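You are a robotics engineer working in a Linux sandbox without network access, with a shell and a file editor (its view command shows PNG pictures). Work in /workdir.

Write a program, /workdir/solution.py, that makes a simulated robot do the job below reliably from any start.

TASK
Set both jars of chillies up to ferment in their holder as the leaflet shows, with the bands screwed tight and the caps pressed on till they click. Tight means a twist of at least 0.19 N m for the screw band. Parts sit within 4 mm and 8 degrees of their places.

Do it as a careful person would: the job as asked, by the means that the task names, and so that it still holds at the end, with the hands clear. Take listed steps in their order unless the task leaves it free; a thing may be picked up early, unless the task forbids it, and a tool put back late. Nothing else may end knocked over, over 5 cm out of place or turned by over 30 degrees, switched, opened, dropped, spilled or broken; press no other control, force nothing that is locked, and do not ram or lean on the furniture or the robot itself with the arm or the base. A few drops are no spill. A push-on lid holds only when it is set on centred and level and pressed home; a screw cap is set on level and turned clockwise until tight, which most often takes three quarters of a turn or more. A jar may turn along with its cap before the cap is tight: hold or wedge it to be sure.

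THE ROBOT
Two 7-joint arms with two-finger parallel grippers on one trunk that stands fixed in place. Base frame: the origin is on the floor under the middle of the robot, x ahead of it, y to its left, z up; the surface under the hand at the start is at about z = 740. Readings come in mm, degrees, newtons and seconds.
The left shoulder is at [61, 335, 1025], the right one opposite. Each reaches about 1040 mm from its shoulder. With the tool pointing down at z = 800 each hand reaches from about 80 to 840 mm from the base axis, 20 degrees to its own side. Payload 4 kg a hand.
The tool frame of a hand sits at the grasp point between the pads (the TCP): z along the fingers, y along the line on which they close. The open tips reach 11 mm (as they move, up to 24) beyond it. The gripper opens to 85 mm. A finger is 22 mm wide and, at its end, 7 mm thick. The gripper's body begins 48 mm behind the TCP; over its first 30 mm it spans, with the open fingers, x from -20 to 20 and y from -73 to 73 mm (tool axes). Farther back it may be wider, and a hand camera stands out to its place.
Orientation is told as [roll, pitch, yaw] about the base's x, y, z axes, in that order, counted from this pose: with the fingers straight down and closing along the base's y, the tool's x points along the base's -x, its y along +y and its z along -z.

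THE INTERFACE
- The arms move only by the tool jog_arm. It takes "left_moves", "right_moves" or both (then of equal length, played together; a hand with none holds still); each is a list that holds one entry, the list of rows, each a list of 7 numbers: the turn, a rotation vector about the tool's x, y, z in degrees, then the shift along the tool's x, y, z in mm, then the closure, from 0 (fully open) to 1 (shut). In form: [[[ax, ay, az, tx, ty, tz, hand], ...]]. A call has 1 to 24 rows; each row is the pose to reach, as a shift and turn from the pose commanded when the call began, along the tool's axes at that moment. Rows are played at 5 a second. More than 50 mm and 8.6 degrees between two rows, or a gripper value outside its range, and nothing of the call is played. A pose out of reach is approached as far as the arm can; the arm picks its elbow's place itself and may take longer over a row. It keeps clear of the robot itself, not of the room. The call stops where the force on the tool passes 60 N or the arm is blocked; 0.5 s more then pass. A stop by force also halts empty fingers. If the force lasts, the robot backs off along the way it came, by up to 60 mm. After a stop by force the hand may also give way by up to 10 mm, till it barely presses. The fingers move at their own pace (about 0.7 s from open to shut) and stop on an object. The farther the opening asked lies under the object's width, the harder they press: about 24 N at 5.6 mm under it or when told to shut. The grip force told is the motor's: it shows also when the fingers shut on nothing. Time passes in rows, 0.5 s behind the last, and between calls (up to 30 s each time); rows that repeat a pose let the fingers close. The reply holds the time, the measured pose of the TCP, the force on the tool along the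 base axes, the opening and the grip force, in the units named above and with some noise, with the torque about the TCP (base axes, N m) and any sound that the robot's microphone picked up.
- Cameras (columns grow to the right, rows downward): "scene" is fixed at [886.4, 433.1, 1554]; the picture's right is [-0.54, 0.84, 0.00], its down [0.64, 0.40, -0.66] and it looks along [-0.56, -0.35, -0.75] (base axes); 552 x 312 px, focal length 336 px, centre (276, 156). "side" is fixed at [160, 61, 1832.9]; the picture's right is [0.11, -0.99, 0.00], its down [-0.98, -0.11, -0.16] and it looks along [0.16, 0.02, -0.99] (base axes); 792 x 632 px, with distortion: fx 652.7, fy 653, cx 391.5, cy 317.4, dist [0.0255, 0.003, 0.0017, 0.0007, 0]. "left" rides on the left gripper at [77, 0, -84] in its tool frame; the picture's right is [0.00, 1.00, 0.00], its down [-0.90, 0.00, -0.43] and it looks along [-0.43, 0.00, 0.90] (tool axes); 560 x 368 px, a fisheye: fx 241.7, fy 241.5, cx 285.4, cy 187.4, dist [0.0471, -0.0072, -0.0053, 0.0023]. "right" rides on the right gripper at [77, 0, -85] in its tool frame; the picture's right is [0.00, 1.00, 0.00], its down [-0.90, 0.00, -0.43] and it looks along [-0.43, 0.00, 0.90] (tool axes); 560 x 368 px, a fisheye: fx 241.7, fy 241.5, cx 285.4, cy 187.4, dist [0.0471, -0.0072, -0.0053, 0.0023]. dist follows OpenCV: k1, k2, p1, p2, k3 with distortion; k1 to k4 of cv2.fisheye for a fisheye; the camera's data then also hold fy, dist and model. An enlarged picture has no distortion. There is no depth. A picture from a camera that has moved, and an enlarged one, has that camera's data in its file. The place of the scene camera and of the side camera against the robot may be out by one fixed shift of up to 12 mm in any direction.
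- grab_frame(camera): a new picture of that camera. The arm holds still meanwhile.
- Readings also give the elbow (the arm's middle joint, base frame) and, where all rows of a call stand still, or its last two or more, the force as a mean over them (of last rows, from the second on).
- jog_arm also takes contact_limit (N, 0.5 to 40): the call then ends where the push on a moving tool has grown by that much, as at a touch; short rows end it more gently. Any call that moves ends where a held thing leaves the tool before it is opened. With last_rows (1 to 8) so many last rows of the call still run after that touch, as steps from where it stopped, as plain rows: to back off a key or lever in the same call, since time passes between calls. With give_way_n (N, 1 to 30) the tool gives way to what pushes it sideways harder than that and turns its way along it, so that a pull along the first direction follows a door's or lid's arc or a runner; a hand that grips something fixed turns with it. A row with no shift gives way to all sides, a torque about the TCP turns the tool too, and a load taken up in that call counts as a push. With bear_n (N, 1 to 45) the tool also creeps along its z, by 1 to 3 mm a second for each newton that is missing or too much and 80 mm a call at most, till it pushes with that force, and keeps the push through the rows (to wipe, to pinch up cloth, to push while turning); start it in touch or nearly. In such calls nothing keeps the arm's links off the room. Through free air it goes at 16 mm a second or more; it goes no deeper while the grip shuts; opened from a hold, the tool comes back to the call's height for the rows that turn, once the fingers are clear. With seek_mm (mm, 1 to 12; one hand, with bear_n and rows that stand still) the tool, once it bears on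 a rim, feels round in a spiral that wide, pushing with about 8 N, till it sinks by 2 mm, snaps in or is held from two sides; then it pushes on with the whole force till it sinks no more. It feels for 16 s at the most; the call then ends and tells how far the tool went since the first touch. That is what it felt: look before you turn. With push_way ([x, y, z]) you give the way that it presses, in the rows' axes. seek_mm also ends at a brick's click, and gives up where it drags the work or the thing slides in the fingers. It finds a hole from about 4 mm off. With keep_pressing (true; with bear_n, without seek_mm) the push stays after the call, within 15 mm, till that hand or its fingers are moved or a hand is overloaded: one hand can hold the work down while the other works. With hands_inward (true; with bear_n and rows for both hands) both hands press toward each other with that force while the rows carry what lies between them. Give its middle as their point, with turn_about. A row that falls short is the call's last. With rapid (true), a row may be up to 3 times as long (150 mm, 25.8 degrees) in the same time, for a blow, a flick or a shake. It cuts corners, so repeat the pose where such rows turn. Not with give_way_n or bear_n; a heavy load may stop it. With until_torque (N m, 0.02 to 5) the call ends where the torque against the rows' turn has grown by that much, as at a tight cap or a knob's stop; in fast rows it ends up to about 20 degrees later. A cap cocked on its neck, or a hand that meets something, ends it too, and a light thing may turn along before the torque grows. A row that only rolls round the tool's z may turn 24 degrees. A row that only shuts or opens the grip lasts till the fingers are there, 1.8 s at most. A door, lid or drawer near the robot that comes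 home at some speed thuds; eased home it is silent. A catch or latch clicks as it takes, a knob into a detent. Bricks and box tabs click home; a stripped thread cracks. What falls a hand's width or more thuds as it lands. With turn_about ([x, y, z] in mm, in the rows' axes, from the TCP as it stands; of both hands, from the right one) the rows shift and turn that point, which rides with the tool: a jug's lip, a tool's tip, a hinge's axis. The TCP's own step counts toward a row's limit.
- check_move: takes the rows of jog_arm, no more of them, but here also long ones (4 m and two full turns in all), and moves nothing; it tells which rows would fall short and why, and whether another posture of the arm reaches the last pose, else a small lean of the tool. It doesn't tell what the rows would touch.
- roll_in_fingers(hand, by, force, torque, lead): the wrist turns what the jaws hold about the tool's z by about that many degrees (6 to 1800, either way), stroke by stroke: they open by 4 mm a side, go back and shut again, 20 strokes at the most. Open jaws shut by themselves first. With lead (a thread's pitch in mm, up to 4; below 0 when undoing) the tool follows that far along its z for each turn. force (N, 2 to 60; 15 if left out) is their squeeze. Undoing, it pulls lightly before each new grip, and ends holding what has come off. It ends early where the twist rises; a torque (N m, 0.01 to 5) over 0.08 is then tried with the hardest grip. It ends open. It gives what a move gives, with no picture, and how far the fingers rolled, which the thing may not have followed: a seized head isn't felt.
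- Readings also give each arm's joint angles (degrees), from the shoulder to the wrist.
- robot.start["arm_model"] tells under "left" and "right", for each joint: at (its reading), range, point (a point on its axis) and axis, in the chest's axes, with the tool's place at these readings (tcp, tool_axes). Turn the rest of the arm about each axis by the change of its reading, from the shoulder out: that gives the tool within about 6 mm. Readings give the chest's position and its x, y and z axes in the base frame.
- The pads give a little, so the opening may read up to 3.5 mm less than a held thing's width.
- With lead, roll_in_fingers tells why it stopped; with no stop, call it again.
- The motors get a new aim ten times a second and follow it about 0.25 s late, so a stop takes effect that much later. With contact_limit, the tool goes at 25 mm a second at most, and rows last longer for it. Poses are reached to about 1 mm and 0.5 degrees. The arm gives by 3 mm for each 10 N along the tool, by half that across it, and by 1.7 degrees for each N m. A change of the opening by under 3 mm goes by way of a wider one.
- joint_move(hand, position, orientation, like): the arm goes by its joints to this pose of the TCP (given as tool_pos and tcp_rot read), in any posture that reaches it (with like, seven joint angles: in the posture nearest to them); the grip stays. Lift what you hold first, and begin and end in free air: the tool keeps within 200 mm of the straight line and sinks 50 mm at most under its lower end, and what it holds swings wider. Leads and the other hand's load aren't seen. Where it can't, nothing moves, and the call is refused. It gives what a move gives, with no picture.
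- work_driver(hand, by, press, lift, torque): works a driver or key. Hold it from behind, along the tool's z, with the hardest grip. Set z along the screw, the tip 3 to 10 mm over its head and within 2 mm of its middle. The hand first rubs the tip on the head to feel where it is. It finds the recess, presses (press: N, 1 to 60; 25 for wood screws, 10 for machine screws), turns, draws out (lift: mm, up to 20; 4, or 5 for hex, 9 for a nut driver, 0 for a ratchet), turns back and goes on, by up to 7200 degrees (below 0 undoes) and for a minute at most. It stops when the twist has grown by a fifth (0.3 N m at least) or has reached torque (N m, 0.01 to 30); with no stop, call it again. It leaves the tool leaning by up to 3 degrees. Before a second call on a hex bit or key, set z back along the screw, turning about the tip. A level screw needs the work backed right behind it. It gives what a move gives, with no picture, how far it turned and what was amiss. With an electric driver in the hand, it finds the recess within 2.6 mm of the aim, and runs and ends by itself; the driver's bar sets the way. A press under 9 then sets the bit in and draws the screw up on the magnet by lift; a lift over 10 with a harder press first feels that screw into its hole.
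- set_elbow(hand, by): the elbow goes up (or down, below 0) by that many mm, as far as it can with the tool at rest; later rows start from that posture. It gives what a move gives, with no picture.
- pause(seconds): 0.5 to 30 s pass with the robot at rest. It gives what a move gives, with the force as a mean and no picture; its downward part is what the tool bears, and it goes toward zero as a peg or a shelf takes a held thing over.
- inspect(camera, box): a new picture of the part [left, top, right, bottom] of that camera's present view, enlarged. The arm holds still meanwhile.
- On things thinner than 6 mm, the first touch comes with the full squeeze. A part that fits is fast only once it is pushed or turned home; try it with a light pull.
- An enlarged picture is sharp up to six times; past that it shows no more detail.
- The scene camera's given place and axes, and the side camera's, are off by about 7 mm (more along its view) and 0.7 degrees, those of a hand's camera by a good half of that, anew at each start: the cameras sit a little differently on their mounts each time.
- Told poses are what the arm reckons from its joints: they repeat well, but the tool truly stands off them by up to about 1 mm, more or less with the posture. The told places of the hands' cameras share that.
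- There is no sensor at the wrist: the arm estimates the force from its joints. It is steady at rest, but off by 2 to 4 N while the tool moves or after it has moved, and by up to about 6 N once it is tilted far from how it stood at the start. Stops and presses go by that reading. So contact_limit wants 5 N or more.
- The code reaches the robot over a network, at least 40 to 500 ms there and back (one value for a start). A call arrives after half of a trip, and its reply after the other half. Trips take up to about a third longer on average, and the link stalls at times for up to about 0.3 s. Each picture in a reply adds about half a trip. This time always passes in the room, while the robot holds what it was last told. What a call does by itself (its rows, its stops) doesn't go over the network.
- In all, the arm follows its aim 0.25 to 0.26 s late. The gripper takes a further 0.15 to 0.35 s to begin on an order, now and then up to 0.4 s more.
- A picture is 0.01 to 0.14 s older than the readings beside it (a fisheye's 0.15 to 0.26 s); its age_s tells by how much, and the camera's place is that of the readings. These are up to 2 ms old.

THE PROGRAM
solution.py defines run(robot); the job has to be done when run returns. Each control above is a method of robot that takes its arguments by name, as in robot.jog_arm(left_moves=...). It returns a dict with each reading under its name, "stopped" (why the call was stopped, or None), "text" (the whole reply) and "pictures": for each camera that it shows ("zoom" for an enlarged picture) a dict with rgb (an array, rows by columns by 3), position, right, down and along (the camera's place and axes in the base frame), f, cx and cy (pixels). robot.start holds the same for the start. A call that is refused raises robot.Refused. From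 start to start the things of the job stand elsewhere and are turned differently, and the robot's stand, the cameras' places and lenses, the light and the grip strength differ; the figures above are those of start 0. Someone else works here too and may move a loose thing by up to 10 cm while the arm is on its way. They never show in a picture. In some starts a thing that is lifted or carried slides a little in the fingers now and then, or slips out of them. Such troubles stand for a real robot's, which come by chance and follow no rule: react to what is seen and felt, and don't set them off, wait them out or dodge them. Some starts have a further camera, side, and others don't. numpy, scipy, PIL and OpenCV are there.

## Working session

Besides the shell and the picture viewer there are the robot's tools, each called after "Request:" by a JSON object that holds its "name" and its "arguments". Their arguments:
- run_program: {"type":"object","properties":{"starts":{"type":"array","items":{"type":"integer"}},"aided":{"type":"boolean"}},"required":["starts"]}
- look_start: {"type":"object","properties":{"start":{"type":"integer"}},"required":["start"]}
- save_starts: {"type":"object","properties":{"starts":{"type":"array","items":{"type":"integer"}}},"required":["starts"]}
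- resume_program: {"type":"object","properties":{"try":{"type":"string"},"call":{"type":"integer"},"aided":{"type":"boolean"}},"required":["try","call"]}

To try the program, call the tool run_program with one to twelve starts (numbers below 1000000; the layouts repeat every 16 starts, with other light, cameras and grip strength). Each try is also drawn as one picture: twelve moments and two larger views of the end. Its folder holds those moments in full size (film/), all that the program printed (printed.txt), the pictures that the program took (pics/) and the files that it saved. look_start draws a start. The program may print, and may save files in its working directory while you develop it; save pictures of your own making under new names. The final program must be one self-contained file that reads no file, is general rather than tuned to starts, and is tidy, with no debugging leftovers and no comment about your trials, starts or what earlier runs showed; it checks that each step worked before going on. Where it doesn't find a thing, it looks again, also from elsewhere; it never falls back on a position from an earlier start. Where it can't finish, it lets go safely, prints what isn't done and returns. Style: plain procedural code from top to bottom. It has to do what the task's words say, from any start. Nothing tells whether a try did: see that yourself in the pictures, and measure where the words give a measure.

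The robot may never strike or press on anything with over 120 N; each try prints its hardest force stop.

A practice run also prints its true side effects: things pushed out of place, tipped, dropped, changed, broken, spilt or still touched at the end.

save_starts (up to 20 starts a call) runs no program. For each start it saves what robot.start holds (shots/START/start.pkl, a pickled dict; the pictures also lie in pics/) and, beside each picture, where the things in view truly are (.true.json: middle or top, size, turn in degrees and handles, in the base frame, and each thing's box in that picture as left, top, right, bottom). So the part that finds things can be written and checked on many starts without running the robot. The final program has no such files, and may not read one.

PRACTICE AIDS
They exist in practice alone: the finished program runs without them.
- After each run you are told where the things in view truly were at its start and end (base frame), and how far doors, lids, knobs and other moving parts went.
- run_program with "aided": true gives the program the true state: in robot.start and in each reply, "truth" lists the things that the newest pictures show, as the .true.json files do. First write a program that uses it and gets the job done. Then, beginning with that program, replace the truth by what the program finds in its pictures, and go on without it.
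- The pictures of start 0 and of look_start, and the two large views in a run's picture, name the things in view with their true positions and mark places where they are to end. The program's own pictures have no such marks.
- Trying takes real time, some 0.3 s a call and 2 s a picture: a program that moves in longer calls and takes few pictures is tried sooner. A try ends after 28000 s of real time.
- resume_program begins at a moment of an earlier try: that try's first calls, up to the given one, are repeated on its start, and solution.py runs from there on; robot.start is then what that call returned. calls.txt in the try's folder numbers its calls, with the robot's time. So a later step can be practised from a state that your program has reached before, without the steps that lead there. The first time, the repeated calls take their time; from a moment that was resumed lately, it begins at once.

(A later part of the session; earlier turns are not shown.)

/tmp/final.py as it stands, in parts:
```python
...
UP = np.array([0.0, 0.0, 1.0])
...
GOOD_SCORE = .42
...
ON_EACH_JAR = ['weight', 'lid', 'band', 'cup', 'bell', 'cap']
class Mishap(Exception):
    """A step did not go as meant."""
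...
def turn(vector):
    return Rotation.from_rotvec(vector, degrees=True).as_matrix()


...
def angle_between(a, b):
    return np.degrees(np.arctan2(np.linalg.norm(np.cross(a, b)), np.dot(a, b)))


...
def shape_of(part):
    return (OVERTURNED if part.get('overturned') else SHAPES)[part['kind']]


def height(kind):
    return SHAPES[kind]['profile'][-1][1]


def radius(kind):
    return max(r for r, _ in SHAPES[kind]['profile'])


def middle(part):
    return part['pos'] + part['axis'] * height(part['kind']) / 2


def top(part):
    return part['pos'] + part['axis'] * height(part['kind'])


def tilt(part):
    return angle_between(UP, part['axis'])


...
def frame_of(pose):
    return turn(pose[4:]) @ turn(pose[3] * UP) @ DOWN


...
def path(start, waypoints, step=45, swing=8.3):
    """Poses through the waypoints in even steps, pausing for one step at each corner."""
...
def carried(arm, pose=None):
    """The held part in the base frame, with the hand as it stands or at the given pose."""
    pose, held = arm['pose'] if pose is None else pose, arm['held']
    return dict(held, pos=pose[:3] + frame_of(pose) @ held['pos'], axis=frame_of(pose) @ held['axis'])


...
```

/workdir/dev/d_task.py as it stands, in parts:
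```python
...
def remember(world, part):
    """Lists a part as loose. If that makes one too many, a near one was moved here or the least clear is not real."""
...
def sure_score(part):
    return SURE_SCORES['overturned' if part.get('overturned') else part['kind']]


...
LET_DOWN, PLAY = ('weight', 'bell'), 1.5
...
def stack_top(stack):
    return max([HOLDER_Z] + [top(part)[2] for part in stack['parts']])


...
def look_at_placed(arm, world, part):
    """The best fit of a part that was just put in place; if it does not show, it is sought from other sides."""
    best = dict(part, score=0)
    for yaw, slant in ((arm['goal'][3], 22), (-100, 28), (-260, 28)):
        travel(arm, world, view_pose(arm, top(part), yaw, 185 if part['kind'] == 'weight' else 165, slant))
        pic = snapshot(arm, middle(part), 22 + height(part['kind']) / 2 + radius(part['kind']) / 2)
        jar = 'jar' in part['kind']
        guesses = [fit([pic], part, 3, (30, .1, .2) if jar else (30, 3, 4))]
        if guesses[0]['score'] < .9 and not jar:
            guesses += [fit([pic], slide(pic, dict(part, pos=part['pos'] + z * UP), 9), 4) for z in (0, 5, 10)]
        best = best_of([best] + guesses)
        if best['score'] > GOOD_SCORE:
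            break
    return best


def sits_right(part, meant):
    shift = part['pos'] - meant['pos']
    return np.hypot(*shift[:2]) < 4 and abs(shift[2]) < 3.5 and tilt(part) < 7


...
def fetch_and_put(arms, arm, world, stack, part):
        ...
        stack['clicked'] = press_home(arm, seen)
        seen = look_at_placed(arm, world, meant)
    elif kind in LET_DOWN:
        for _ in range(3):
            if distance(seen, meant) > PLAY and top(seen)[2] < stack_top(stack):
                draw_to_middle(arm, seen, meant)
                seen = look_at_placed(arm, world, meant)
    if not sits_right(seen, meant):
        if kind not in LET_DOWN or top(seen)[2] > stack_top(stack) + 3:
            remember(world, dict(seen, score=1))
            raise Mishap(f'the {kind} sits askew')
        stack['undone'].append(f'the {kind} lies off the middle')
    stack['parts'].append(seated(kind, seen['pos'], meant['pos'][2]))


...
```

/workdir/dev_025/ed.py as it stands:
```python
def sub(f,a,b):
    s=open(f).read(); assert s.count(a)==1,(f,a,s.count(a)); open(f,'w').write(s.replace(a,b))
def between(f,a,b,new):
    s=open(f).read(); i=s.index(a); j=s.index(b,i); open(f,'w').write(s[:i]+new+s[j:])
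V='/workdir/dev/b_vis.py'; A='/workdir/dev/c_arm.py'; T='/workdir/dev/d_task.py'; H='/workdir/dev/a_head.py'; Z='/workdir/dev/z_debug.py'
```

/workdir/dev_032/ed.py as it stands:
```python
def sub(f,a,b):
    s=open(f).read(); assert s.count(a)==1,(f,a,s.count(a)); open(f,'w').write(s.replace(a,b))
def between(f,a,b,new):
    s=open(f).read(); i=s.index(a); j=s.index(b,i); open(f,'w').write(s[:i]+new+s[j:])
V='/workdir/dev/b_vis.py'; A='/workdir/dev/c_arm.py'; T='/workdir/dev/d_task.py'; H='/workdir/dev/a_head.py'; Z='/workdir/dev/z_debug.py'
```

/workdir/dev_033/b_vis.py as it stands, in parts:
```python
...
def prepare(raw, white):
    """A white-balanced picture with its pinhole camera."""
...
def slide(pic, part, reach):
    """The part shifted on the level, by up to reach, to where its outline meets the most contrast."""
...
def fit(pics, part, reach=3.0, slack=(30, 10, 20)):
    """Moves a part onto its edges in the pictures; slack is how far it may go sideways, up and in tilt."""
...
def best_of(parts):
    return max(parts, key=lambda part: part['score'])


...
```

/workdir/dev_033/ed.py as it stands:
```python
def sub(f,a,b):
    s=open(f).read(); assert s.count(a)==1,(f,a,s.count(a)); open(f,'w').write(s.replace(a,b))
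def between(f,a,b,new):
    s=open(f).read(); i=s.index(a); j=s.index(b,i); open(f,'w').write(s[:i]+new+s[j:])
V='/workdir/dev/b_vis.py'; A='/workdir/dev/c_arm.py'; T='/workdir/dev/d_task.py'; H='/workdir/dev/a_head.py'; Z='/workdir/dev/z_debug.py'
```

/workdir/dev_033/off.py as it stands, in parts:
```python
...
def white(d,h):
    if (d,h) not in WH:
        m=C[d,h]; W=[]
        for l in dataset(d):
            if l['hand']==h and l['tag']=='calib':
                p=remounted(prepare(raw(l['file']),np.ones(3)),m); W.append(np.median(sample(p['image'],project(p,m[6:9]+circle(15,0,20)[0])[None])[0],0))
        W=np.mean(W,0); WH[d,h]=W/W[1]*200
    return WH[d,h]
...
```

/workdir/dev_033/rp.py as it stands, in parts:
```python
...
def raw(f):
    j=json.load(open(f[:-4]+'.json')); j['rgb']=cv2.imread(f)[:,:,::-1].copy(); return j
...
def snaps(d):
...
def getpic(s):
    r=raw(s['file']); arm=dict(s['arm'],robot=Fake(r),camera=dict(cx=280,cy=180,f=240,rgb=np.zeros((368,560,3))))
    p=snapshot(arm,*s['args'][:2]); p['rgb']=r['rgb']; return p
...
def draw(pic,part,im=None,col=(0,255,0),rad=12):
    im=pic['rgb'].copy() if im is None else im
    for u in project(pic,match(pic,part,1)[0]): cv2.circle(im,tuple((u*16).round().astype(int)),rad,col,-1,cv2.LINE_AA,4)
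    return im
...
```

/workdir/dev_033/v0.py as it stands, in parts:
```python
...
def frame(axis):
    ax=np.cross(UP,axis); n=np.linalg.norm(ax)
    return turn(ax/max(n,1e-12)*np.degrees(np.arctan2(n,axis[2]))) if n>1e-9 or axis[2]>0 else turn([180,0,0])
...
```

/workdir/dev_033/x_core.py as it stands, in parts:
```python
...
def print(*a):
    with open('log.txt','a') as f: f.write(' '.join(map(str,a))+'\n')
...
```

View /tmp/m.png

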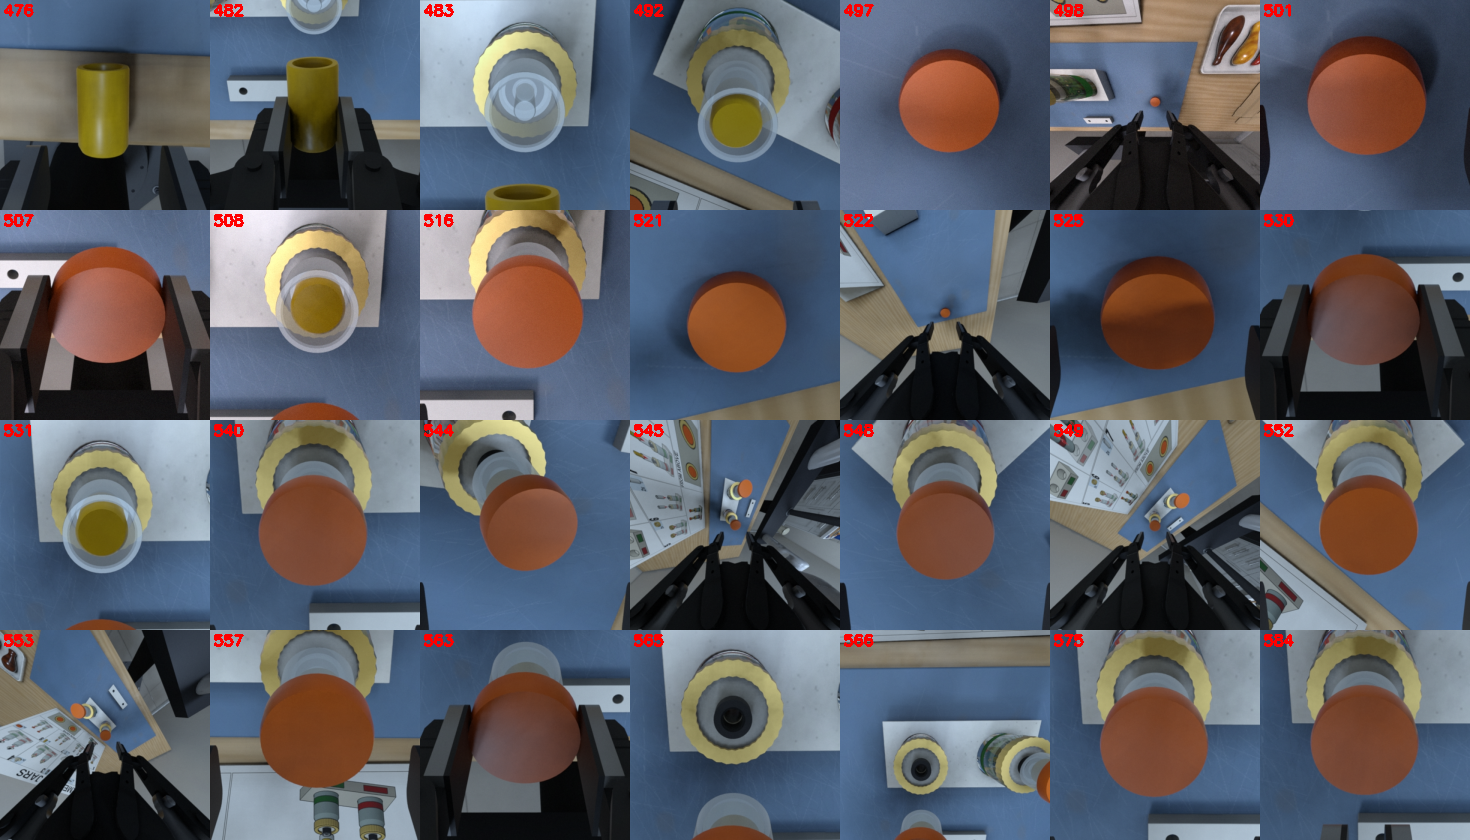

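```bash
cd /workdir && cat dev/rp.py; sed -n '1,235p' dev/b_vis.py
```

```text
# offline replay of snapshots
import sys,pickle,json,glob,time,os
import numpy as np, cv2
np.set_printoptions(precision=2,suppress=True,linewidth=200)
exec(''.join(open('/workdir/dev/'+f).read() for f in ('a_head.py','b_vis.py','c_arm.py','d_task.py')))
sys.path.insert(0,'/workdir/dev'); from mont import mont
def raw(f):
    j=json.load(open(f[:-4]+'.json')); j['rgb']=cv2.imread(f)[:,:,::-1].copy(); return j
_S={}
def snaps(d):
    d=d if '/' in d else '/workdir/runs/'+d
    if d not in _S:
        L=[]
        with open(d+'/snaps.pkl','rb') as f:
            while 1:
                try: L.append(pickle.load(f))
                except EOFError: break
        F=sorted(glob.glob(d+'/pics/*zoom.png'), key=lambda f:int(os.path.basename(f).split('_')[0]))
        for s in L: s['file']=F[s['n']-1]; s['run']=os.path.basename(d)
        _S[d]=L
    return _S[d]
def at(d,call): return [s for s in snaps(d) if s['call']==call][0]
class Fake:
    def __init__(s,r): s.r=r
    def inspect(s,**k): return {'pictures':{'zoom':s.r}}
def getpic(s):
    r=raw(s['file']); arm=dict(s['arm'],robot=Fake(r),camera=dict(cx=280,cy=180,f=240,rgb=np.zeros((368,560,3))))
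    p=snapshot(arm,*s['args'][:2]); p['rgb']=r['rgb']; return p
def kindof(n): return n[:-11]+' jar' if n.endswith('jar') else n.split()[-1]
def truths(s,kind=None): return [dict(t,kind=kindof(t['name'])) for t in s['truth'] if kindof(t['name']) in SHAPES and kind in (None,kindof(t['name']))]
def tpart(t): return dict(kind=t['kind'],pos=np.array(t['centre'])-height(t['kind'])/2*UP,axis=UP)
def draw(pic,part,im=None,col=(0,255,0),rad=12):
    im=pic['rgb'].copy() if im is None else im
    for u in project(pic,match(pic,part,1)[0]): cv2.circle(im,tuple((u*16).round().astype(int)),rad,col,-1,cv2.LINE_AA,4)
    return im
def state(d,call): return pickle.load(open('/workdir/runs/%s/state_%d.pkl'%(d,call),'rb'))
def show(items,out='/tmp/m.png',cols=4,size=320):
    S=[at(d,c) for d,c in items]; mont([s['file'] for s in S],out,cols,size,['%s %d %s'%(s['run'],s['call'],s['by']) for s in S])
# ---------------------------------------------------------------- pictures

def remounted(pic, mount):
    """The picture with its camera shifted and turned by the mounting error."""
    return {**pic, 'eye': pic['eye'] + mount[:3] @ pic['axes'], 'axes': turn(mount[3:6]) @ pic['axes']}


def prepare(raw, white):
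    """A white-balanced picture with its pinhole camera."""
    u, _, vt = np.linalg.svd(np.array([raw['right'], raw['down'], raw['along']]))
    image = cv2.GaussianBlur((raw['rgb'] / white).astype(np.float32), (0, 0), .8)
    smooth = cv2.GaussianBlur(image, (0, 0), .8) + .03
    tones = np.log(smooth[..., 0] / smooth[..., 1]), np.log(smooth[..., 2] / smooth[..., 1]), smooth.max(2) - .03
    return dict(image=image, tones=tones, eye=np.array(raw['position'], float), axes=u @ vt, f=raw['f'],
                centre=np.array([raw['cx'], raw['cy']]) - .5, clear=np.ones(image.shape[:2], np.float32), layers={})


def project(pic, points):
    c = (points - pic['eye']) @ pic['axes'].T
    return c[..., :2] / np.maximum(c[..., 2:], 1) * pic['f'] + pic['centre']


def hide(pic, points):
    """Masks what these points cover in the picture."""
    cv2.fillConvexPoly(pic['clear'], cv2.convexHull(project(pic, points).astype(np.int32)), 0)


def sample(image, uv, border=cv2.BORDER_CONSTANT):
    uv = uv.astype(np.float32)
    return cv2.remap(image, uv[..., 0], uv[..., 1], cv2.INTER_LINEAR, borderMode=border)


def unmasked(pic, points):
    return sample(pic['clear'], project(pic, points)[None])[0] > .99


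def layer(pic, name):
    """How much each pixel shows a colour, a thin bright line, or a jar's tint."""
    if name not in pic['layers']:
        red, blue, _ = pic['tones']
        if name == 'ridge':
            size = 2 * int(3 * pic['f'] / (pic['eye'][2] - HOLDER_Z)) + 1
            value = np.minimum(6 * cv2.morphologyEx(pic['image'].min(2), cv2.MORPH_TOPHAT, np.ones((size, size))), 1)
        elif name == 'red tint':
            value = np.clip(red - .3, 0, .5)
        elif name == 'green tint':
            value = np.clip(-red - .5 * np.maximum(blue, -.4) - .15, 0, .4)
        else:
            value = np.all([(t > low) & (t < high) for t, (low, high) in zip(pic['tones'], COLOURS[name])], 0)
        pic['layers'][name] = value.astype(np.float32)
    return pic['layers'][name]


def plan_grid(centre, half, step):
    x, y = np.meshgrid(*[c + np.arange(-h, h + 1, step) for c, h in zip(centre[:2], half)])
    return np.dstack([x, y, np.zeros_like(x)])


def from_above(pic, image, grid, z):
    """The image laid onto the level plane z."""
    return sample(image * pic['clear'], project(pic, grid + z * UP))


def across(pic, points, tangents):
    """Where outline points lie in the picture, with the directions along and across the outline."""
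    uv = project(pic, points)
    along = unit(project(pic, points + .1 * tangents) - uv)
    return uv, along, along[:, ::-1] * [1, -1]


def contrast(difference, sense):
    return np.linalg.norm(difference, axis=2) if sense is None else np.maximum(difference * sense[:, None], 0)


def find_edges(pic, points, tangents, image, sense, reach):
    """The best edge within reach (pixels) of each outline point: place, normal and weight."""
    uv, along, normal = across(pic, points, tangents)
    step = .5 if reach < 6 else 1.0
    s = np.arange(-reach - 1, reach + 1.01, step)
    line = uv[:, None] + s[:, None] * normal[:, None]
    profile = sum(sample(image, line + a * along[:, None], cv2.BORDER_REPLICATE) for a in (-1.5, 0, 1.5)) / 3
    g = 100 * contrast(profile[:, 2:] - profile[:, :-2], sense) / step
    s = s[1:-1]
    peak = g * (g >= np.roll(g, 1, 1)) * (g >= np.roll(g, -1, 1))
    k = 1 + np.argmax((np.sqrt(peak) * np.exp(-.7 * (s / reach) ** 2))[:, 1:-1], axis=1)
    i = np.arange(len(k))
    before, crest, after = g[i, k - 1], g[i, k], g[i, k + 1]
    shift = s[k] + step * np.clip(.5 * (before - after) / np.minimum(before - 2 * crest + after, -1e-6), -1, 1)
    weight = np.clip((peak[i, k] - 1) / 4, 0, 1) * unmasked(pic, points)
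    return uv + shift[:, None] * normal, normal, weight


# ---------------------------------------------------------------- fitting the parts

def in_sight(shape, points, eye):
    """Which points of a part its own body does not hide; all in the part's frame."""
    ray = points[:, None] + unit(eye - points)[:, None] * np.r_[np.arange(.8, 6, .6), np.arange(6, 70, 2)][:, None]
    r, z = np.hypot(ray[..., 0], ray[..., 1]), ray[..., 2]
    hidden = [((r > r0 + .1 * np.sign(r0 - .01)) & (r < r1 - .1) & (z > z0 + .1) & (z < z1 - .1)).any(1)
              for r0, r1, z0, z1 in shape['solids']]
    return ~np.any(hidden, 0)


def outline(pic, part):
    """The part's visible edges (points, tangents), the image that shows them, and their sense in it."""
    shape, frame = shape_of(part), turn(lean_to(part['axis']))
    eye = (pic['eye'] - part['pos']) @ frame
    curves = [circle(r, z, max(16, int(2.4 * r))) for r, z in shape['rings']]
    aside = np.hypot(*eye[:2])
    for r, z0, z1 in shape['walls']:
        if aside > 1.05 * r:
            z = np.linspace(z0, z1, int((z1 - z0) / 2.6) + 2)[1:-1, None]
            for side in (-1, 1):
                way = bearing(eye) + side * np.degrees(np.arccos(r / aside))
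                curves.append((r * heading(way) + z * UP, UP + 0 * z))
    points, tangents = np.vstack([c[0] for c in curves]), np.vstack([c[1] for c in curves])
    keep, image, sense = in_sight(shape, points, eye), pic['image'], None
    if 'tint' in shape:
        # A jar shows its label from the front, and its chillies in full colour only through the mouth.
        r_chillies, r_mouth = (np.hypot(*(eye + (points - eye) * ((z - eye[2]) / (points[:, 2:] - eye[2])))[:, :2].T)
                               for z in (70, 100))
        facing = (unit(points[:, :2]) * unit(eye - points)[:, :2]).sum(1) > .06
        keep &= np.where(points[:, 2] < 50, facing, (r_chillies < 25.6) & (r_mouth < 21.6))
        image, sense = layer(pic, shape['tint']), np.repeat(shape['colour_inside'], [len(c[0]) for c in curves])[keep]
    return points[keep] @ frame.T + part['pos'], tangents[keep] @ frame.T, image, sense


def pixels_per_mm(pic, part):
    return pic['f'] / np.linalg.norm(pic['eye'] - middle(part))


def match(pic, part, reach):
    """The part's outline points and the edges found within reach (mm) of them."""
    curve, pixels = outline(pic, part), max(1.5, np.round(reach * pixels_per_mm(pic, part)))
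    return curve[0], pixels, *find_edges(pic, *curve, pixels)


def slide(pic, part, reach):
    """The part shifted on the level, by up to reach, to where its outline meets the most contrast."""
    points, tangents, image, sense = outline(pic, part)
    shifts = plan_grid((0, 0), (reach, reach), 1.5).reshape(-1, 3)
    uv = project(pic, points[:, None] + shifts)
    step = across(pic, points, tangents)[2][:, None] * 1.2 * pixels_per_mm(pic, part)
    ahead, behind = (sample(image, uv + side * step, cv2.BORDER_REPLICATE) for side in (1, -1))
    votes = contrast(ahead - behind, sense)
    return dict(part, pos=part['pos'] + shifts[np.argmax((np.minimum(votes, .15) * sample(pic['clear'], uv)).sum(0))])


def rate(pic, part):
    """How well the picture shows the part's edges, and its colours, at this pose; each from 0 to 1."""
    shape, frame = shape_of(part), turn(lean_to(part['axis']))
    points, reach, edges, _, weight = match(pic, part, .5)
    uv, shown = project(pic, points), unmasked(pic, points)
    if shown.mean() < .4:
        return 0.0, 0.0
    on_edge = np.sqrt(weight) * (np.linalg.norm(edges - uv, axis=1) < .75 * reach)
    colours = []
    for colour, r, z in shape['skin']:
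        ring = circle(r, z, 32)[0]
        points = ring @ frame.T + part['pos']
        keep = in_sight(shape, ring, (pic['eye'] - part['pos']) @ frame) & unmasked(pic, points)
        if keep.sum() > 4:
            colours.append(sample(layer(pic, colour), project(pic, points[keep])[None]).mean())
    return on_edge[shown].mean(), min(1, 1.25 * np.mean(colours or [0]))


def fit(pics, part, reach=3.0, slack=(30, 10, 20)):
    """Moves a part onto its edges in the pictures; slack is how far it may go sideways, up and in tilt."""
    first, part = part, dict(part)
    stiffness = np.square(3 / np.array([slack[0], slack[0], slack[1]] + [np.radians(slack[2])] * 3))
    for near in [r for r in (8, 5.5, 4, 3, 2, 1.3, .8, .5, .4) if r <= reach]:
        rows, gaps, weights, scales = [], [], [], []
        for pic in pics:
            points, pixels, edges, normal, weight = match(pic, part, near)
            c = (points - pic['eye']) @ pic['axes'].T
            pull = np.c_[normal, -(normal * c[:, :2]).sum(1) / c[:, 2]] * (pic['f'] / c[:, 2:]) @ pic['axes']
            rows.append(np.c_[pull, np.cross(points - part['pos'], pull)])
            gaps.append(((edges - project(pic, points)) * normal).sum(1))
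            weights.append(weight)
            scales.append(np.full(len(weight), max(.7, pixels / 3)))
        rows, gaps, weights, scales = (np.concatenate(a) for a in (rows, gaps, weights, scales))
        strayed = np.r_[part['pos'] - first['pos'], np.cross(first['axis'], part['axis'])]
        x = np.zeros(6)
        for _ in range(5):
            w = weights / (1 + ((rows @ x - gaps) / scales) ** 2) / scales ** 2
            weighted = rows.T * w
            x = np.linalg.solve(weighted @ rows + np.diag(stiffness), weighted @ gaps - stiffness * strayed)
        part.update(pos=part['pos'] + x[:3], axis=turn(np.degrees(x[3:])) @ part['axis'])
    edges, colours = np.mean([rate(pic, part) for pic in pics], 0)
    return dict(part, edges=edges, colours=colours, score=edges * (.5 + .5 * colours))


def peaks(response, grid, allowed):
    """The places of the grid, best first, where the response is higher than all around."""
    crest = allowed & (response == cv2.dilate(response, np.ones((15, 15))))
    return grid[crest][np.argsort(-response[crest])]


def face_spots(pic, face, grid, allowed):
    """Places, best first, where the picture shows this face of a part."""
    colour, r0, r1, z = face
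    step = grid[0, 1, 0] - grid[0, 0, 0]
    r = np.hypot(*np.mgrid[-20:21, -20:21]) * step
    inside, around = (r >= r0) & (r <= r1), (r > r1 + 3) & (r < r1 + 8) | (r < r0 - 3)
    plane = from_above(pic, layer(pic, colour), grid, BOARD_Z - 3 + z)
    response = cv2.filter2D(plane, -1, inside / inside.sum() - around / around.sum())
    return peaks(response, grid, allowed & (response > .2))[:10] + (BOARD_Z - 3 + z) * UP


def ground(board, points):
    """The height of the board or the table under these points."""
    return np.where((points[..., :2] @ board[:, :2].T < board[:, 2]).all(-1), BOARD_Z, TABLE_Z)


def hover_gap(board, part):
    """How far the part floats above the ground; negative if it sinks in."""
    points = surface(part)
    return (points[:, 2] - ground(board - [0, 0, 3], points)).min()


def settled(board, part, eye):
    """The part moved along the line of sight until it rests on the ground."""
    ray = middle(part) - eye
    return dict(part, pos=part['pos'] - ray * hover_gap(board, part) / ray[2])


def resting_poses(board, kind, spot, lying):
    """The ways a part seen at this spot may rest: upright, tipped off the edge of the board, or lying."""
    if lying and kind in OVERTURNED:
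        axes = [turn(t * heading(way)) @ UP for t in OVERTURNED[kind]['tilts'] for way in range(0, 360, 20)]
        return [dict(kind=kind, pos=spot - 5 * axis, axis=axis, overturned=True) for axis in axes]
    axes = [heading(way) for way in range(0, 360, 30)] if lying else [UP]
    if kind == 'bell':
        axes += [heading(way) for way in range(0, 180, 30)]
    elif kind != 'cup':
```

```bash
cd /workdir && cat > /tmp/t1.py <<'E'
exec(open('/workdir/dev/rp.py').read())
d='/workdir/runs/042_start203/pics/'
r0=raw(d+'566_zoom.png'); white=np.median(r0['rgb'][int(.62*r0['rgb'].shape[0])-6:int(.62*r0['rgb'].shape[0])+6, int(.47*r0['rgb'].shape[1])-6:int(.47*r0['rgb'].shape[1])+6].reshape(-1,3),0); white=200*white/white[1]; print(white)
ims=[]
for n in ('540','575','584'):
    r=raw(d+n+'_zoom.png'); pic=prepare(r,white); pic['rgb']=r['rgb']
    part=dict(kind='cap',pos=np.array([569.3,114.3,922.]),axis=UP)
    # remove the mounting error
    g=fit([pic],slide(pic,part,9),3,(30,.1,.1)); print(n,r['rgb'].shape,'upright',g['pos'],'%.2f %.2f'%(g['edges'],g['colours'])); part=dict(part,pos=g['pos'])
    G=[fit([pic],part,3,(30,3,4))]+[fit([pic],slide(pic,dict(part,pos=part['pos']+z*UP),9),4) for z in (0,5,10)]
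    for g in G: print('   ',g['pos']-part['pos'],'tilt %.1f'%tilt(g),'e %.2f c %.2f s %.2f'%(g['edges'],g['colours'],g['score']))
    ims.append(cv2.resize(draw(pic,best_of(G))[:,:,::-1],(460,460)))
cv2.imwrite('/tmp/m.png',np.hstack(ims))
E
python3 /tmp/t1.py; grep -h "PLACED cap" runs/032_*/log.txt | cut -c14-130; grep -n "def best_of" -A4 dev/b_vis.py
```

```text
[202.18 200.   165.09]
540 (560, 560, 3) upright [570.47 113.33 922.02] 0.88 1.00
    [ 0.49 -0.01  1.  ] tilt 0.8 e 0.88 c 1.00 s 0.88
    [ 0.96 -0.01  5.09] tilt 16.9 e 0.88 c 1.00 s 0.88
    [ 0.96 -0.01  5.1 ] tilt 16.9 e 0.88 c 1.00 s 0.88
    [ 0.98 -0.01  5.14] tilt 16.9 e 0.88 c 1.00 s 0.88
575 (560, 560, 3) upright [570.56 112.66 922.02] 0.89 1.00
    [ 0.54 -0.01  1.29] tilt 0.7 e 0.91 c 1.00 s 0.91
    [ 1.04 -0.02  5.45] tilt 16.9 e 0.87 c 1.00 s 0.87
    [ 1.05 -0.02  5.46] tilt 16.9 e 0.87 c 1.00 s 0.87
    [ 1.05 -0.03  5.5 ] tilt 16.9 e 0.87 c 1.00 s 0.87
584 (560, 560, 3) upright [570.69 112.64 922.02] 0.90 1.00
    [0.49 0.02 1.1 ] tilt 0.7 e 0.93 c 1.00 s 0.93
    [0.97 0.04 5.22] tilt 16.8 e 0.91 c 1.00 s 0.91
    [0.98 0.04 5.25] tilt 16.8 e 0.91 c 1.00 s 0.91
    [0.98 0.04 5.27] tilt 16.8 e 0.91 c 1.00 s 0.91
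 PLACED cap [520.4 105.8 922.2] tilt 1.3 score 0.99 shift [-0.4  0.8  0.2]
 PLACED cap [520.6 215.6 922.5] tilt 1.2 score 1.00 shift [-0.5 -0.1  0.5]
 PLACED cap [568.5  53.6 922. ] tilt 1.0 score 0.99 shift [-0.4 -0.1 -0. ]
 PLACED cap [568.9 165.2 922.1] tilt 1.1 score 0.96 shift [-0.4  0.3  0.1]
 PLACED cap [567.3  56.6 921.8] tilt 1.1 score 0.98 shift [-0.1  0.4 -0.2]
 PLACED cap [567.8 167.3 922.1] tilt 1.1 score 0.95 shift [-0.3  0.3  0.1]
 PLACED cap [469.6   3.5 922.3] tilt 0.9 score 1.00 shift [-0.2 -0.   0.3]
 PLACED cap [469.6 114.2 921.9] tilt 0.9 score 1.00 shift [-0.8 -0.2 -0.1]
 PLACED cap [518.2 -45.4 922. ] tilt 1.0 score 1.00 shift [ 0.  -0.2  0. ]
 PLACED cap [518.3  63.8 922.1] tilt 1.0 score 1.00 shift [-0.6  0.2  0.1]
 PLACED cap [519.5   5.3 922. ] tilt 1.1 score 0.98 shift [-0.  -0.1  0. ]
 PLACED cap [520.5 116.9 922.3] tilt 1.1 score 0.99 shift [ 0.5 -0.1  0.3]
 PLACED cap [519.6 105.  922.2] tilt 1.0 score 0.99 shift [0.1 0.1 0.2]
 PLACED cap [518.9 215.2 921.9] tilt 1.0 score 0.96 shift [-0.6  0.1 -0.1]
 PLACED cap [467.8   3.7 922.2] tilt 0.9 score 1.00 shift [-0.7 -0.1  0.2]
 PLACED cap [469.5 114.6 922. ] tilt 1.1 score 0.99 shift [ 0.2 -0.2  0. ]
 PLACED cap [568.4 106.8 921.8] tilt 1.1 score 0.99 shift [-0.   0.2 -0.2]
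 PLACED cap [569.3 216.5 922. ] tilt 1.1 score 1.00 shift [-0.   0.1  0. ]
 PLACED cap [469.3   4.6 922.3] tilt 1.2 score 1.00 shift [-0.4 -0.2  0.3]
 PLACED cap [468.3 114.3 922.8] tilt 1.1 score 1.00 shift [ 0.  -0.2  0.8]
 PLACED cap [519.8 -94.8 921.9] tilt 1.0 score 0.99 shift [-0.1  0.5 -0.1]
 PLACED cap [520.1  15.8 922.1] tilt 1.2 score 1.00 shift [0.7 0.3 0.1]
 PLACED cap [470.9 -45.9 922.4] tilt 1.0 score 0.97 shift [ 0.2 -0.5  0.4]
 PLACED cap [469.1  65.3 922.2] tilt 1.2 score 0.96 shift [0.1 0.1 0.2]
255:def best_of(parts):
256-    return max(parts, key=lambda part: part['score'])
257-
258-
259-def open_ground(world, grid):
```

View /tmp/m.png

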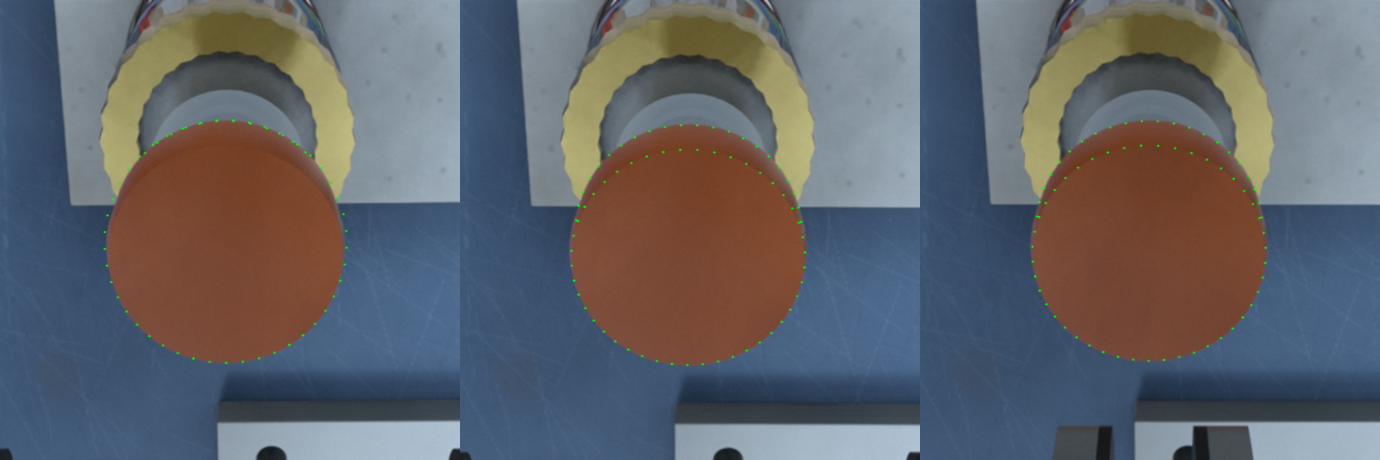

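```bash
cd /workdir && cat > /tmp/t2.py <<'E'
exec(open('/workdir/dev/rp.py').read())
import collections
n=collections.Counter()
for d in sorted(glob.glob('/workdir/runs/%s*'%sys.argv[1])):
    if not os.path.exists(d+'/snaps.pkl'): continue
    for s in snaps(d):
        if s['by'] not in ('look_at_placed','g') : continue
        p,half=s['args'][:2]
        K=[k for k in ON_EACH_JAR if abs(22+height(k)/2+radius(k)/2-half)<.01]
        if not K or s['by']!='look_at_placed': continue
        k=K[0]; part=dict(kind=k,pos=p-height(k)/2*UP,axis=UP); pic=getpic(s); n[k]+=1
        g0=fit([pic],part,3,(30,3,4)); G=[fit([pic],slide(pic,dict(part,pos=part['pos']+z*UP),9),4) for z in (0,5,10)]
        bad=[g for g in G+[g0] if not sits_right(g,part)]
        if bad and best_of(bad)['score']>g0['score']-.1 or g0['score']<.75:
            b=best_of(bad or G); print(s['run'],s['call'],k,'g0 %.2f'%g0['score'],g0['pos']-part['pos'],'t%.0f'%tilt(g0),'| alt %.2f'%b['score'],b['pos']-part['pos'],'t%.0f'%tilt(b))
print(n)
E
(python3 /tmp/t2.py 032 > /tmp/o1.txt 2>&1 &  python3 /tmp/t2.py 02[2479] > /tmp/o2.txt 2>&1; wait); cat /tmp/o1.txt /tmp/o2.txt | cut -c1-150
```

```text
032_start173 415 cap g0 0.99 [-0.44  0.85  0.24] t1 | alt 0.93 [-0.02  0.84  4.17] t16
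032_start173 437 cap g0 1.00 [-0.49 -0.1   0.49] t1 | alt 0.92 [-0.44  0.35  4.57] t16
032_start174 442 cap g0 0.99 [-0.43 -0.14 -0.03] t1 | alt 0.91 [ 0.11 -0.15  4.32] t16
032_start174 463 cap g0 0.96 [-0.44  0.33  0.11] t1 | alt 0.91 [0.05 0.32 4.38] t15
032_start175 399 bell g0 0.72 [ 0.04  0.36 -0.07] t0 | alt 0.63 [ 3.61 -0.03 14.99] t5
032_start175 461 cap g0 0.95 [-0.32  0.29  0.12] t1 | alt 0.88 [0.19 0.26 4.49] t16
032_start176 384 bell g0 0.74 [ 0.22 -0.13 -0.41] t0 | alt 0.57 [1.93 0.3  6.11] t3
032_start176 421 bell g0 0.75 [ 1.15 -2.26 -0.87] t0 | alt 0.51 [ 0.8  -2.93  4.83] t4
032_start176 431 bell g0 0.75 [-0.46 -1.07 -0.4 ] t0 | alt 0.63 [ 0.85 -1.2   5.16] t3
032_start176 478 cap g0 1.00 [-0.78 -0.18 -0.11] t1 | alt 0.94 [-0.66  0.28  4.07] t16
032_start178 415 cap g0 0.98 [-0.   -0.1   0.04] t1 | alt 0.89 [-0.27 -0.47  4.08] t16
032_start179 375 bell g0 0.75 [-1.23 -0.96 -0.74] t0 | alt 0.60 [-9.18 -5.04 13.68] t5
032_start180 406 bell g0 0.73 [-0.16 -0.3  -0.19] t0 | alt 0.61 [ 4.12  0.64 15.67] t6
032_start180 458 cap g0 0.99 [ 0.16 -0.24  0.03] t1 | alt 0.92 [-0.1  -0.54  3.97] t17
032_start181 400 cap g0 0.99 [-0.    0.18 -0.15] t1 | alt 0.91 [0.6  0.13 4.52] t17
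032_start181 421 cap g0 1.00 [-0.01  0.12  0.02] t1 | alt 0.92 [0.58 0.14 4.58] t17
032_start184 398 bell g0 0.74 [-0.27  0.39 -0.73] t0 | alt 0.61 [ 3.65 -0.06 15.77] t6
032_start184 418 bell g0 0.75 [ 0.31  0.28 -0.46] t0 | alt 0.57 [ 4.08  0.58 15.13] t5
032_start184 466 cap g0 0.96 [0.15 0.06 0.24] t1 | alt 0.91 [0.66 0.07 4.58] t16
Counter({'band': 48, 'bell': 27, 'weight': 24, 'lid': 24, 'cup': 24, 'cap': 24})
022_start128 367 bell g0 0.75 [ 1.82 -1.5   0.51] t0 | alt 0.68 [ 2.66 -1.29  4.11] t2
022_start128 424 cap g0 1.00 [-0.44  0.07  0.01] t1 | alt 0.92 [0.07 0.09 4.25] t18
022_start130 350 bell g0 0.74 [1.2  0.43 0.18] t0 | alt 0.66 [ 3.95 -0.11 11.06] t4
022_start130 392 cap g0 0.99 [-0.95 -0.1  -0.05] t1 | alt 0.91 [-1.25 -0.49  4.25] t16
022_start130 416 cap g0 1.00 [-0.1   0.37  0.02] t1 | alt 0.95 [-0.65  0.21  4.55] t16
022_start131 382 bell g0 0.75 [-1.6  -0.03  0.01] t0 | alt 0.57 [-1.99  1.04  5.49] t3
022_start131 424 cap g0 0.98 [-0.42  0.04 -0.06] t1 | alt 0.91 [-0.05  0.33  3.96] t18
022_start133 386 cap g0 0.95 [-0.17  0.06  0.02] t1 | alt 0.94 [ 0.31 -0.04  4.32] t15
022_start133 406 cap g0 0.95 [-1.24  0.11 -0.26] t1 | alt 0.93 [-0.75  0.09  3.98] t16
022_start135 358 bell g0 0.73 [ 0.06 -0.2  -0.17] t0 | alt 0.74 [ 0.14 -0.2   0.16] t0
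022_start135 380 bell g0 0.72 [-2.11  0.32 -0.71] t0 | alt 0.52 [-6.5  -4.22 12.24] t3
022_start135 421 cap g0 1.00 [-0.2  -0.33  0.15] t1 | alt 0.95 [ 0.28 -0.34  4.23] t15
022_start136 316 bell g0 0.71 [0.   0.56 0.13] t0 | alt 0.58 [ 4.57  1.96 15.72] t5
022_start137 366 bell g0 0.73 [ 0.13 -0.46 -0.37] t0 | alt 0.73 [ 0.16 -0.46 -0.28] t0
022_start138 397 bell g0 0.75 [-0.79 -0.71  0.01] t0 | alt 0.66 [-0.76 -1.74  4.44] t2
022_start138 459 cap g0 0.98 [-0.43  0.07  0.04] t1 | alt 0.88 [0.08 0.05 4.37] t17
022_start139 369 bell g0 0.77 [ 0.51  0.1  -0.09] t0 | alt 0.68 [1.58 0.15 4.27] t2
022_start139 418 cap g0 1.00 [-0.29 -0.27  0.51] t1 | alt 0.91 [ 0.27 -0.32  4.94] t17
022_start139 439 cap g0 0.99 [-0.45  0.14  0.45] t1 | alt 0.90 [0.01 0.11 4.55] t17
022_start140 526 bell g0 0.68 [ 0.62  0.13 -0.15] t0 | alt 0.57 [2.46 0.14 7.41] t5
022_start140 567 cap g0 1.00 [-0.95  0.25 -0.29] t1 | alt 0.91 [-0.39  0.23  4.09] t16
022_start141 387 bell g0 0.73 [ 0.01 -0.59 -0.32] t0 | alt 0.47 [ 1.65 -0.77  6.55] t5
022_start141 431 cap g0 0.99 [-0.62  0.97  0.29] t1 | alt 0.89 [-0.59  1.47  4.57] t15
024_start113 428 cap g0 1.00 [-0.94 -0.43 -0.21] t1 | alt 0.92 [-0.4  -0.43  4.17] t17
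024_start113 451 cap g0 0.96 [0.22 0.19 0.  ] t1 | alt 0.94 [-0.03  0.54  4.13] t17
024_start129 425 cap g0 0.95 [-0.97  0.4  -0.2 ] t1 | alt 0.92 [-1.43  0.47  3.89] t16
024_start136 383 bell g0 0.74 [-0.28 -0.5  -0.23] t0 | alt 0.74 [-0.33 -0.53 -0.4 ] t0
024_start136 427 cap g0 0.97 [ 0.   -0.02  0.38] t1 | alt 0.95 [-0.49  0.15  4.68] t17
024_start136 451 cap g0 0.99 [-0.44  0.34  0.25] t1 | alt 0.94 [-0.03  0.37  4.17] t17
024_start140 419 bell g0 0.73 [ 0.42 -0.2  -0.02] t0 | alt 0.64 [ 6.17  0.6  13.89] t2
024_start142 449 cap g0 0.99 [0.02 0.1  0.13] t1 | alt 0.91 [0.52 0.07 4.5 ] t17
024_start143 376 bell g0 0.74 [ 0.99  0.24 -0.41] t0 | alt 0.59 [ 4.13  0.09 12.29] t5
024_start143 405 bell g0 0.75 [-0.28  0.63 -0.11] t0 | alt 0.59 [1.56 1.1  6.77] t3
024_start143 426 cap g0 0.98 [-0.19  0.32 -0.04] t1 | alt 0.90 [0.31 0.32 4.12] t17
024_start143 447 cap g0 0.97 [0.02 0.01 0.04] t1 | alt 0.91 [0.44 0.02 4.1 ] t17
024_start144 410 bell g0 0.76 [-0.25  1.06 -0.2 ] t0 | alt 0.75 [0.94 1.24 3.96] t1
024_start144 473 cap g0 0.98 [ 0.22 -0.2   0.1 ] t1 | alt 0.90 [0.39 0.22 4.26] t17
024_start148 429 bell g0 0.74 [-0.08  0.68 -0.32] t0 | alt 0.76 [-0.02  0.68  0.  ] t0
024_start148 450 cap g0 0.97 [-0.44 -0.09 -0.18] t1 | alt 0.89 [ 0.1  -0.09  4.29] t16
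024_start148 472 cap g0 0.95 [-0.33 -0.45 -0.22] t1 | alt 0.89 [ 0.03 -0.03  4.22] t16
027_start163 431 cap g0 0.97 [-0.28  0.19 -0.03] t1 | alt 0.88 [0.06 0.53 4.11] t16
027_start163 453 cap g0 0.97 [0.02 0.16 0.26] t1 | alt 0.93 [0.54 0.16 4.61] t18
027_start172 164 weight g0 0.63 [-0.45 -1.18  0.15] t3 | alt 0.92 [-3.15  1.01  0.01] t3
027_start172 173 weight g0 0.60 [ 0.12 -1.13  0.3 ] t1 | alt 0.85 [-2.96  2.2   0.32] t3
027_start172 581 cap g0 0.99 [-0.11  0.39  0.72] t1 | alt 0.90 [0.4  0.36 5.07] t17
029_start144 188 weight g0 0.59 [-0.69  1.76  0.34] t3 | alt 0.97 [-3.27  2.52  0.34] t0
029_start167 217 weight g0 0.54 [0.51 0.67 1.8 ] t1 | alt 0.59 [-2.01 -4.55  0.61] t4
029_start167 226 weight g0 0.50 [-0.86  0.08  0.63] t1 | alt 0.63 [ 0.69  2.87 11.37] t11
029_start167 482 lid g0 0.45 [ 0.76  1.09 -1.79] t3 | alt 0.52 [ 1.4  1.2 -3. ] t1
Counter({'band': 88, 'weight': 56, 'bell': 52, 'lid': 46, 'cup': 43, 'cap': 43})
```

```bash
cd /workdir && cat runs/0{16,22,24,27,29,30,31,32}_*/log.txt | grep PLACED | python3 -c "
import sys,re,collections,numpy as np
D=collections.defaultdict(list)
for l in sys.stdin:
    m=re.search(r'PLACED (.*?) \[.*score ([\d.]+)',l); D[m.group(1)].append(float(m.group(2)))
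for k,v in D.items(): print(k,len(v),sorted(v)[:9],np.median(v))"; grep -n "look_at_placed\|sits_right" dev/*.py | cut -c1-150
```

```text
green jar 57 [0.46, 0.49, 0.49, 0.51, 0.52, 0.53, 0.54, 0.54, 0.55] 0.68
red jar 57 [0.42, 0.44, 0.47, 0.48, 0.49, 0.5, 0.5, 0.5, 0.5] 0.57
weight 121 [0.59, 0.6, 0.63, 0.63, 0.87, 0.9, 0.9, 0.92, 0.92] 0.96
lid 106 [0.52, 0.84, 0.87, 0.87, 0.88, 0.88, 0.89, 0.89, 0.9] 0.96
band 187 [0.84, 0.88, 0.89, 0.89, 0.91, 0.91, 0.91, 0.91, 0.91] 0.96
cup 91 [0.91, 0.93, 0.93, 0.94, 0.94, 0.94, 0.94, 0.95, 0.95] 0.98
bell 103 [0.68, 0.68, 0.71, 0.72, 0.72, 0.72, 0.73, 0.73, 0.73] 0.77
cap 91 [0.89, 0.9, 0.91, 0.94, 0.95, 0.95, 0.95, 0.95, 0.95] 0.99
dev/d_task.py:542:def look_at_placed(arm, world, part):
dev/d_task.py:558:def sits_right(part, meant):
dev/d_task.py:667:    seen = look_at_placed(arm, world, meant)
dev/d_task.py:677:        seen = look_at_placed(arm, world, meant)
dev/d_task.py:682:                seen = look_at_placed(arm, world, meant)
dev/d_task.py:683:    if not sits_right(seen, meant):
dev/d_task.py:737:            seen = look_at_placed(arm, world, meant)
dev/d_task.py:739:            if sits_right(seen, meant) and tighten(arm, band):
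dev/z_debug.py:71:_wrap('look_at_placed', lambda r, dt, arm, world, part: _log('  PLACED', _desc(r), 'shift', r['pos'] - part['pos']))
```

```bash
cd /workdir && python3 - <<'E'
exec(open('/workdir/dev/ed.py').read())
sub(T,'''    """The best fit of a part that was just put in place; if it does not show, it is sought from other sides."""
''','''    """The best fit of a part that was just put in place; if that is unclear or tipped, other sides are seen too.

    A tipped or raised pose can have much the same outline as the seated one, so it has to fit clearly better.
    """
''')
sub(T,'''        best = best_of([best] + guesses)
        if best['score'] > GOOD_SCORE:
            break
    return best
''','''        best = max([best] + guesses, key=lambda guess: guess['score'] * (1 if sits_right(guess, part) else .88))
        if best['score'] > sure_score(part) and tilt(best) < 7:
            break
    return best
''')
sub(T,'''        if kind not in LET_DOWN or top(seen)[2] > stack_top(stack) + 3:
            remember(world, dict(seen, score=1))
            raise Mishap(f'the {kind} sits askew')
        stack['undone'].append(f'the {kind} lies off the middle')
''','''        sunk = kind in LET_DOWN and top(seen)[2] < stack_top(stack) + 3
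        if not sunk and not stack['clicked']:
            remember(world, dict(seen, score=1))
            raise Mishap(f'the {kind} sits askew')
        stack['undone'].append(f'the {kind} does not sit quite right and cannot be taken out again')
''')
E
cat > /tmp/t3.py <<'E'
exec(open('/workdir/dev/rp.py').read())
import collections
D=collections.defaultdict(list)
for d in sorted(glob.glob('/workdir/runs/%s*'%sys.argv[1])):
    if not os.path.exists(d+'/snaps.pkl'): continue
    for s in snaps(d):
        if s['by']!='measure_held': continue
        arm=s['arm']; part=carried(arm); k=part['kind']
        if 'jar' in k: continue
        pic=getpic(s); frame=frame_of(arm['pose']); pads=part['pos']+shape_of(part)['grip'][1]*part['axis']
        g0=fit([pic],part,2,(10,3,1.5)); G=[]
        for slid,tipped in [(s_,t) for t in (0,-8,8,-16,16) for s_ in (0,4,8)]:
            tip=turn(tipped*frame[:,1]); g=dict(part,pos=pads+tip@(part['pos']-pads)-slid*UP,axis=tip@part['axis'])
            G.append(fit([pic],slide(pic,g,4.5),3,(10,10,10)))
        far=[g for g in G if angle_between(g['axis'],g0['axis'])>5 or np.linalg.norm(middle(g)-middle(g0))>3]
        a=max(far,key=lambda g:g['edges']) if far else None
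        D[k].append((round(g0['edges'],2),a and round(a['edges'],2)))
        if a and a['edges']>g0['edges']-.05: print(s['run'],s['call'],k,'g0 %.2f alt %.2f'%(g0['edges'],a['edges']),middle(a)-middle(g0),'%.0f'%angle_between(a['axis'],g0['axis']))
for k,v in D.items(): print(k,len(v),'g0 low',[float(x) for x in sorted(x[0] for x in v)[:6]],'alt high',[float(x) for x in sorted(x[1] or 0 for x in v)[-6:]])
E
(python3 /tmp/t3.py 032 > /tmp/o1.txt 2>&1 &  python3 /tmp/t3.py 02[24] > /tmp/o2.txt 2>&1; wait); cat /tmp/o1.txt /tmp/o2.txt | cut -c1-150
```

```text
032_start177 129 weight g0 0.52 alt 0.97 [ 0.54 -0.09 -6.29] 1
032_start177 454 cap g0 0.71 alt 1.00 [ 2.13 -0.26  5.37] 4
032_start179 427 cap g0 0.99 alt 0.99 [ 1.9  -0.09  0.81] 20
032_start183 405 cap g0 0.96 alt 0.95 [2.13 0.13 1.15] 21
weight 24 g0 low [0.5199999809265137, 0.9399999976158142, 0.9599999785423279, 0.9599999785423279, 0.9599999785423279, 0.9599999785423279] alt high [0.
lid 24 g0 low [0.9200000166893005, 0.9200000166893005, 0.9300000071525574, 0.9399999976158142, 0.94, 0.949999988079071] alt high [0.85, 0.85, 0.860000
band 24 g0 low [0.94, 0.949999988079071, 0.949999988079071, 0.95, 0.95, 0.96] alt high [0.6299999952316284, 0.63, 0.65, 0.65, 0.66, 0.6600000262260437
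cup 24 g0 low [0.84, 0.99, 0.99, 0.99, 0.99, 0.99] alt high [0.81, 0.81, 0.81, 0.81, 0.83, 0.85]
bell 24 g0 low [0.9599999785423279, 0.9700000286102295, 0.9800000190734863, 0.99, 0.9900000095367432, 1.0] alt high [0.8199999928474426, 0.83999997377
cap 24 g0 low [0.71, 0.96, 0.96, 0.96, 0.97, 0.99] alt high [0.81, 0.81, 0.87, 0.95, 0.99, 1.0]
022_start128 394 bell g0 0.80 alt 0.77 [1.22 0.28 1.5 ] 8
022_start128 437 cap g0 1.00 alt 0.95 [2.07 0.04 1.3 ] 18
022_start131 354 cup g0 0.60 alt 0.69 [-4.31  1.01 -1.44] 2
022_start131 414 cap g0 0.98 alt 0.98 [ 1.84 -0.07  0.7 ] 19
022_start135 392 cap g0 0.96 alt 0.97 [ 2.28 -0.15  1.47] 20
022_start138 429 cap g0 0.81 alt 0.78 [ 1.02 -0.21 -1.63] 24
022_start138 451 cap g0 0.54 alt 1.00 [-0.17 -2.22  3.34] 1
022_start139 387 bell g0 0.84 alt 0.95 [ 0.77 -0.24  1.42] 20
024_start140 222 band g0 0.31 alt 0.97 [ 1.89 -0.62  9.48] 0
024_start143 136 weight g0 0.69 alt 0.97 [ 0.3   0.   -6.94] 1
024_start143 178 lid g0 0.96 alt 0.91 [-2.16 -0.13 -7.14] 9
024_start144 390 bell g0 0.91 alt 0.87 [ 0.75 -0.06  1.48] 20
024_start144 463 cap g0 0.72 alt 0.71 [-1.88  0.07 -5.54] 7
weight 38 g0 low [0.6899999976158142, 0.9399999976158142, 0.949999988079071, 0.949999988079071, 0.9599999785423279, 0.9599999785423279] alt high [0.75
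lid 37 g0 low [0.8899999856948853, 0.8899999856948853, 0.9200000166893005, 0.9399999976158142, 0.949999988079071, 0.949999988079071] alt high [0.87000
band 37 g0 low [0.31, 0.9, 0.93, 0.94, 0.94, 0.94] alt high [0.7, 0.7099999785423279, 0.7200000286102295, 0.7400000095367432, 0.75, 0.97]
cup 37 g0 low [0.6, 0.8, 0.83, 0.97, 0.98, 0.98] alt high [0.81, 0.82, 0.82, 0.83, 0.85, 0.86]
bell 37 g0 low [0.800000011920929, 0.8399999737739563, 0.89, 0.8999999761581421, 0.9100000262260437, 0.9599999785423279] alt high [0.8700000047683716,
cap 37 g0 low [0.54, 0.72, 0.81, 0.92, 0.96, 0.96] alt high [0.85, 0.9, 0.95, 0.97, 0.98, 1.0]
```

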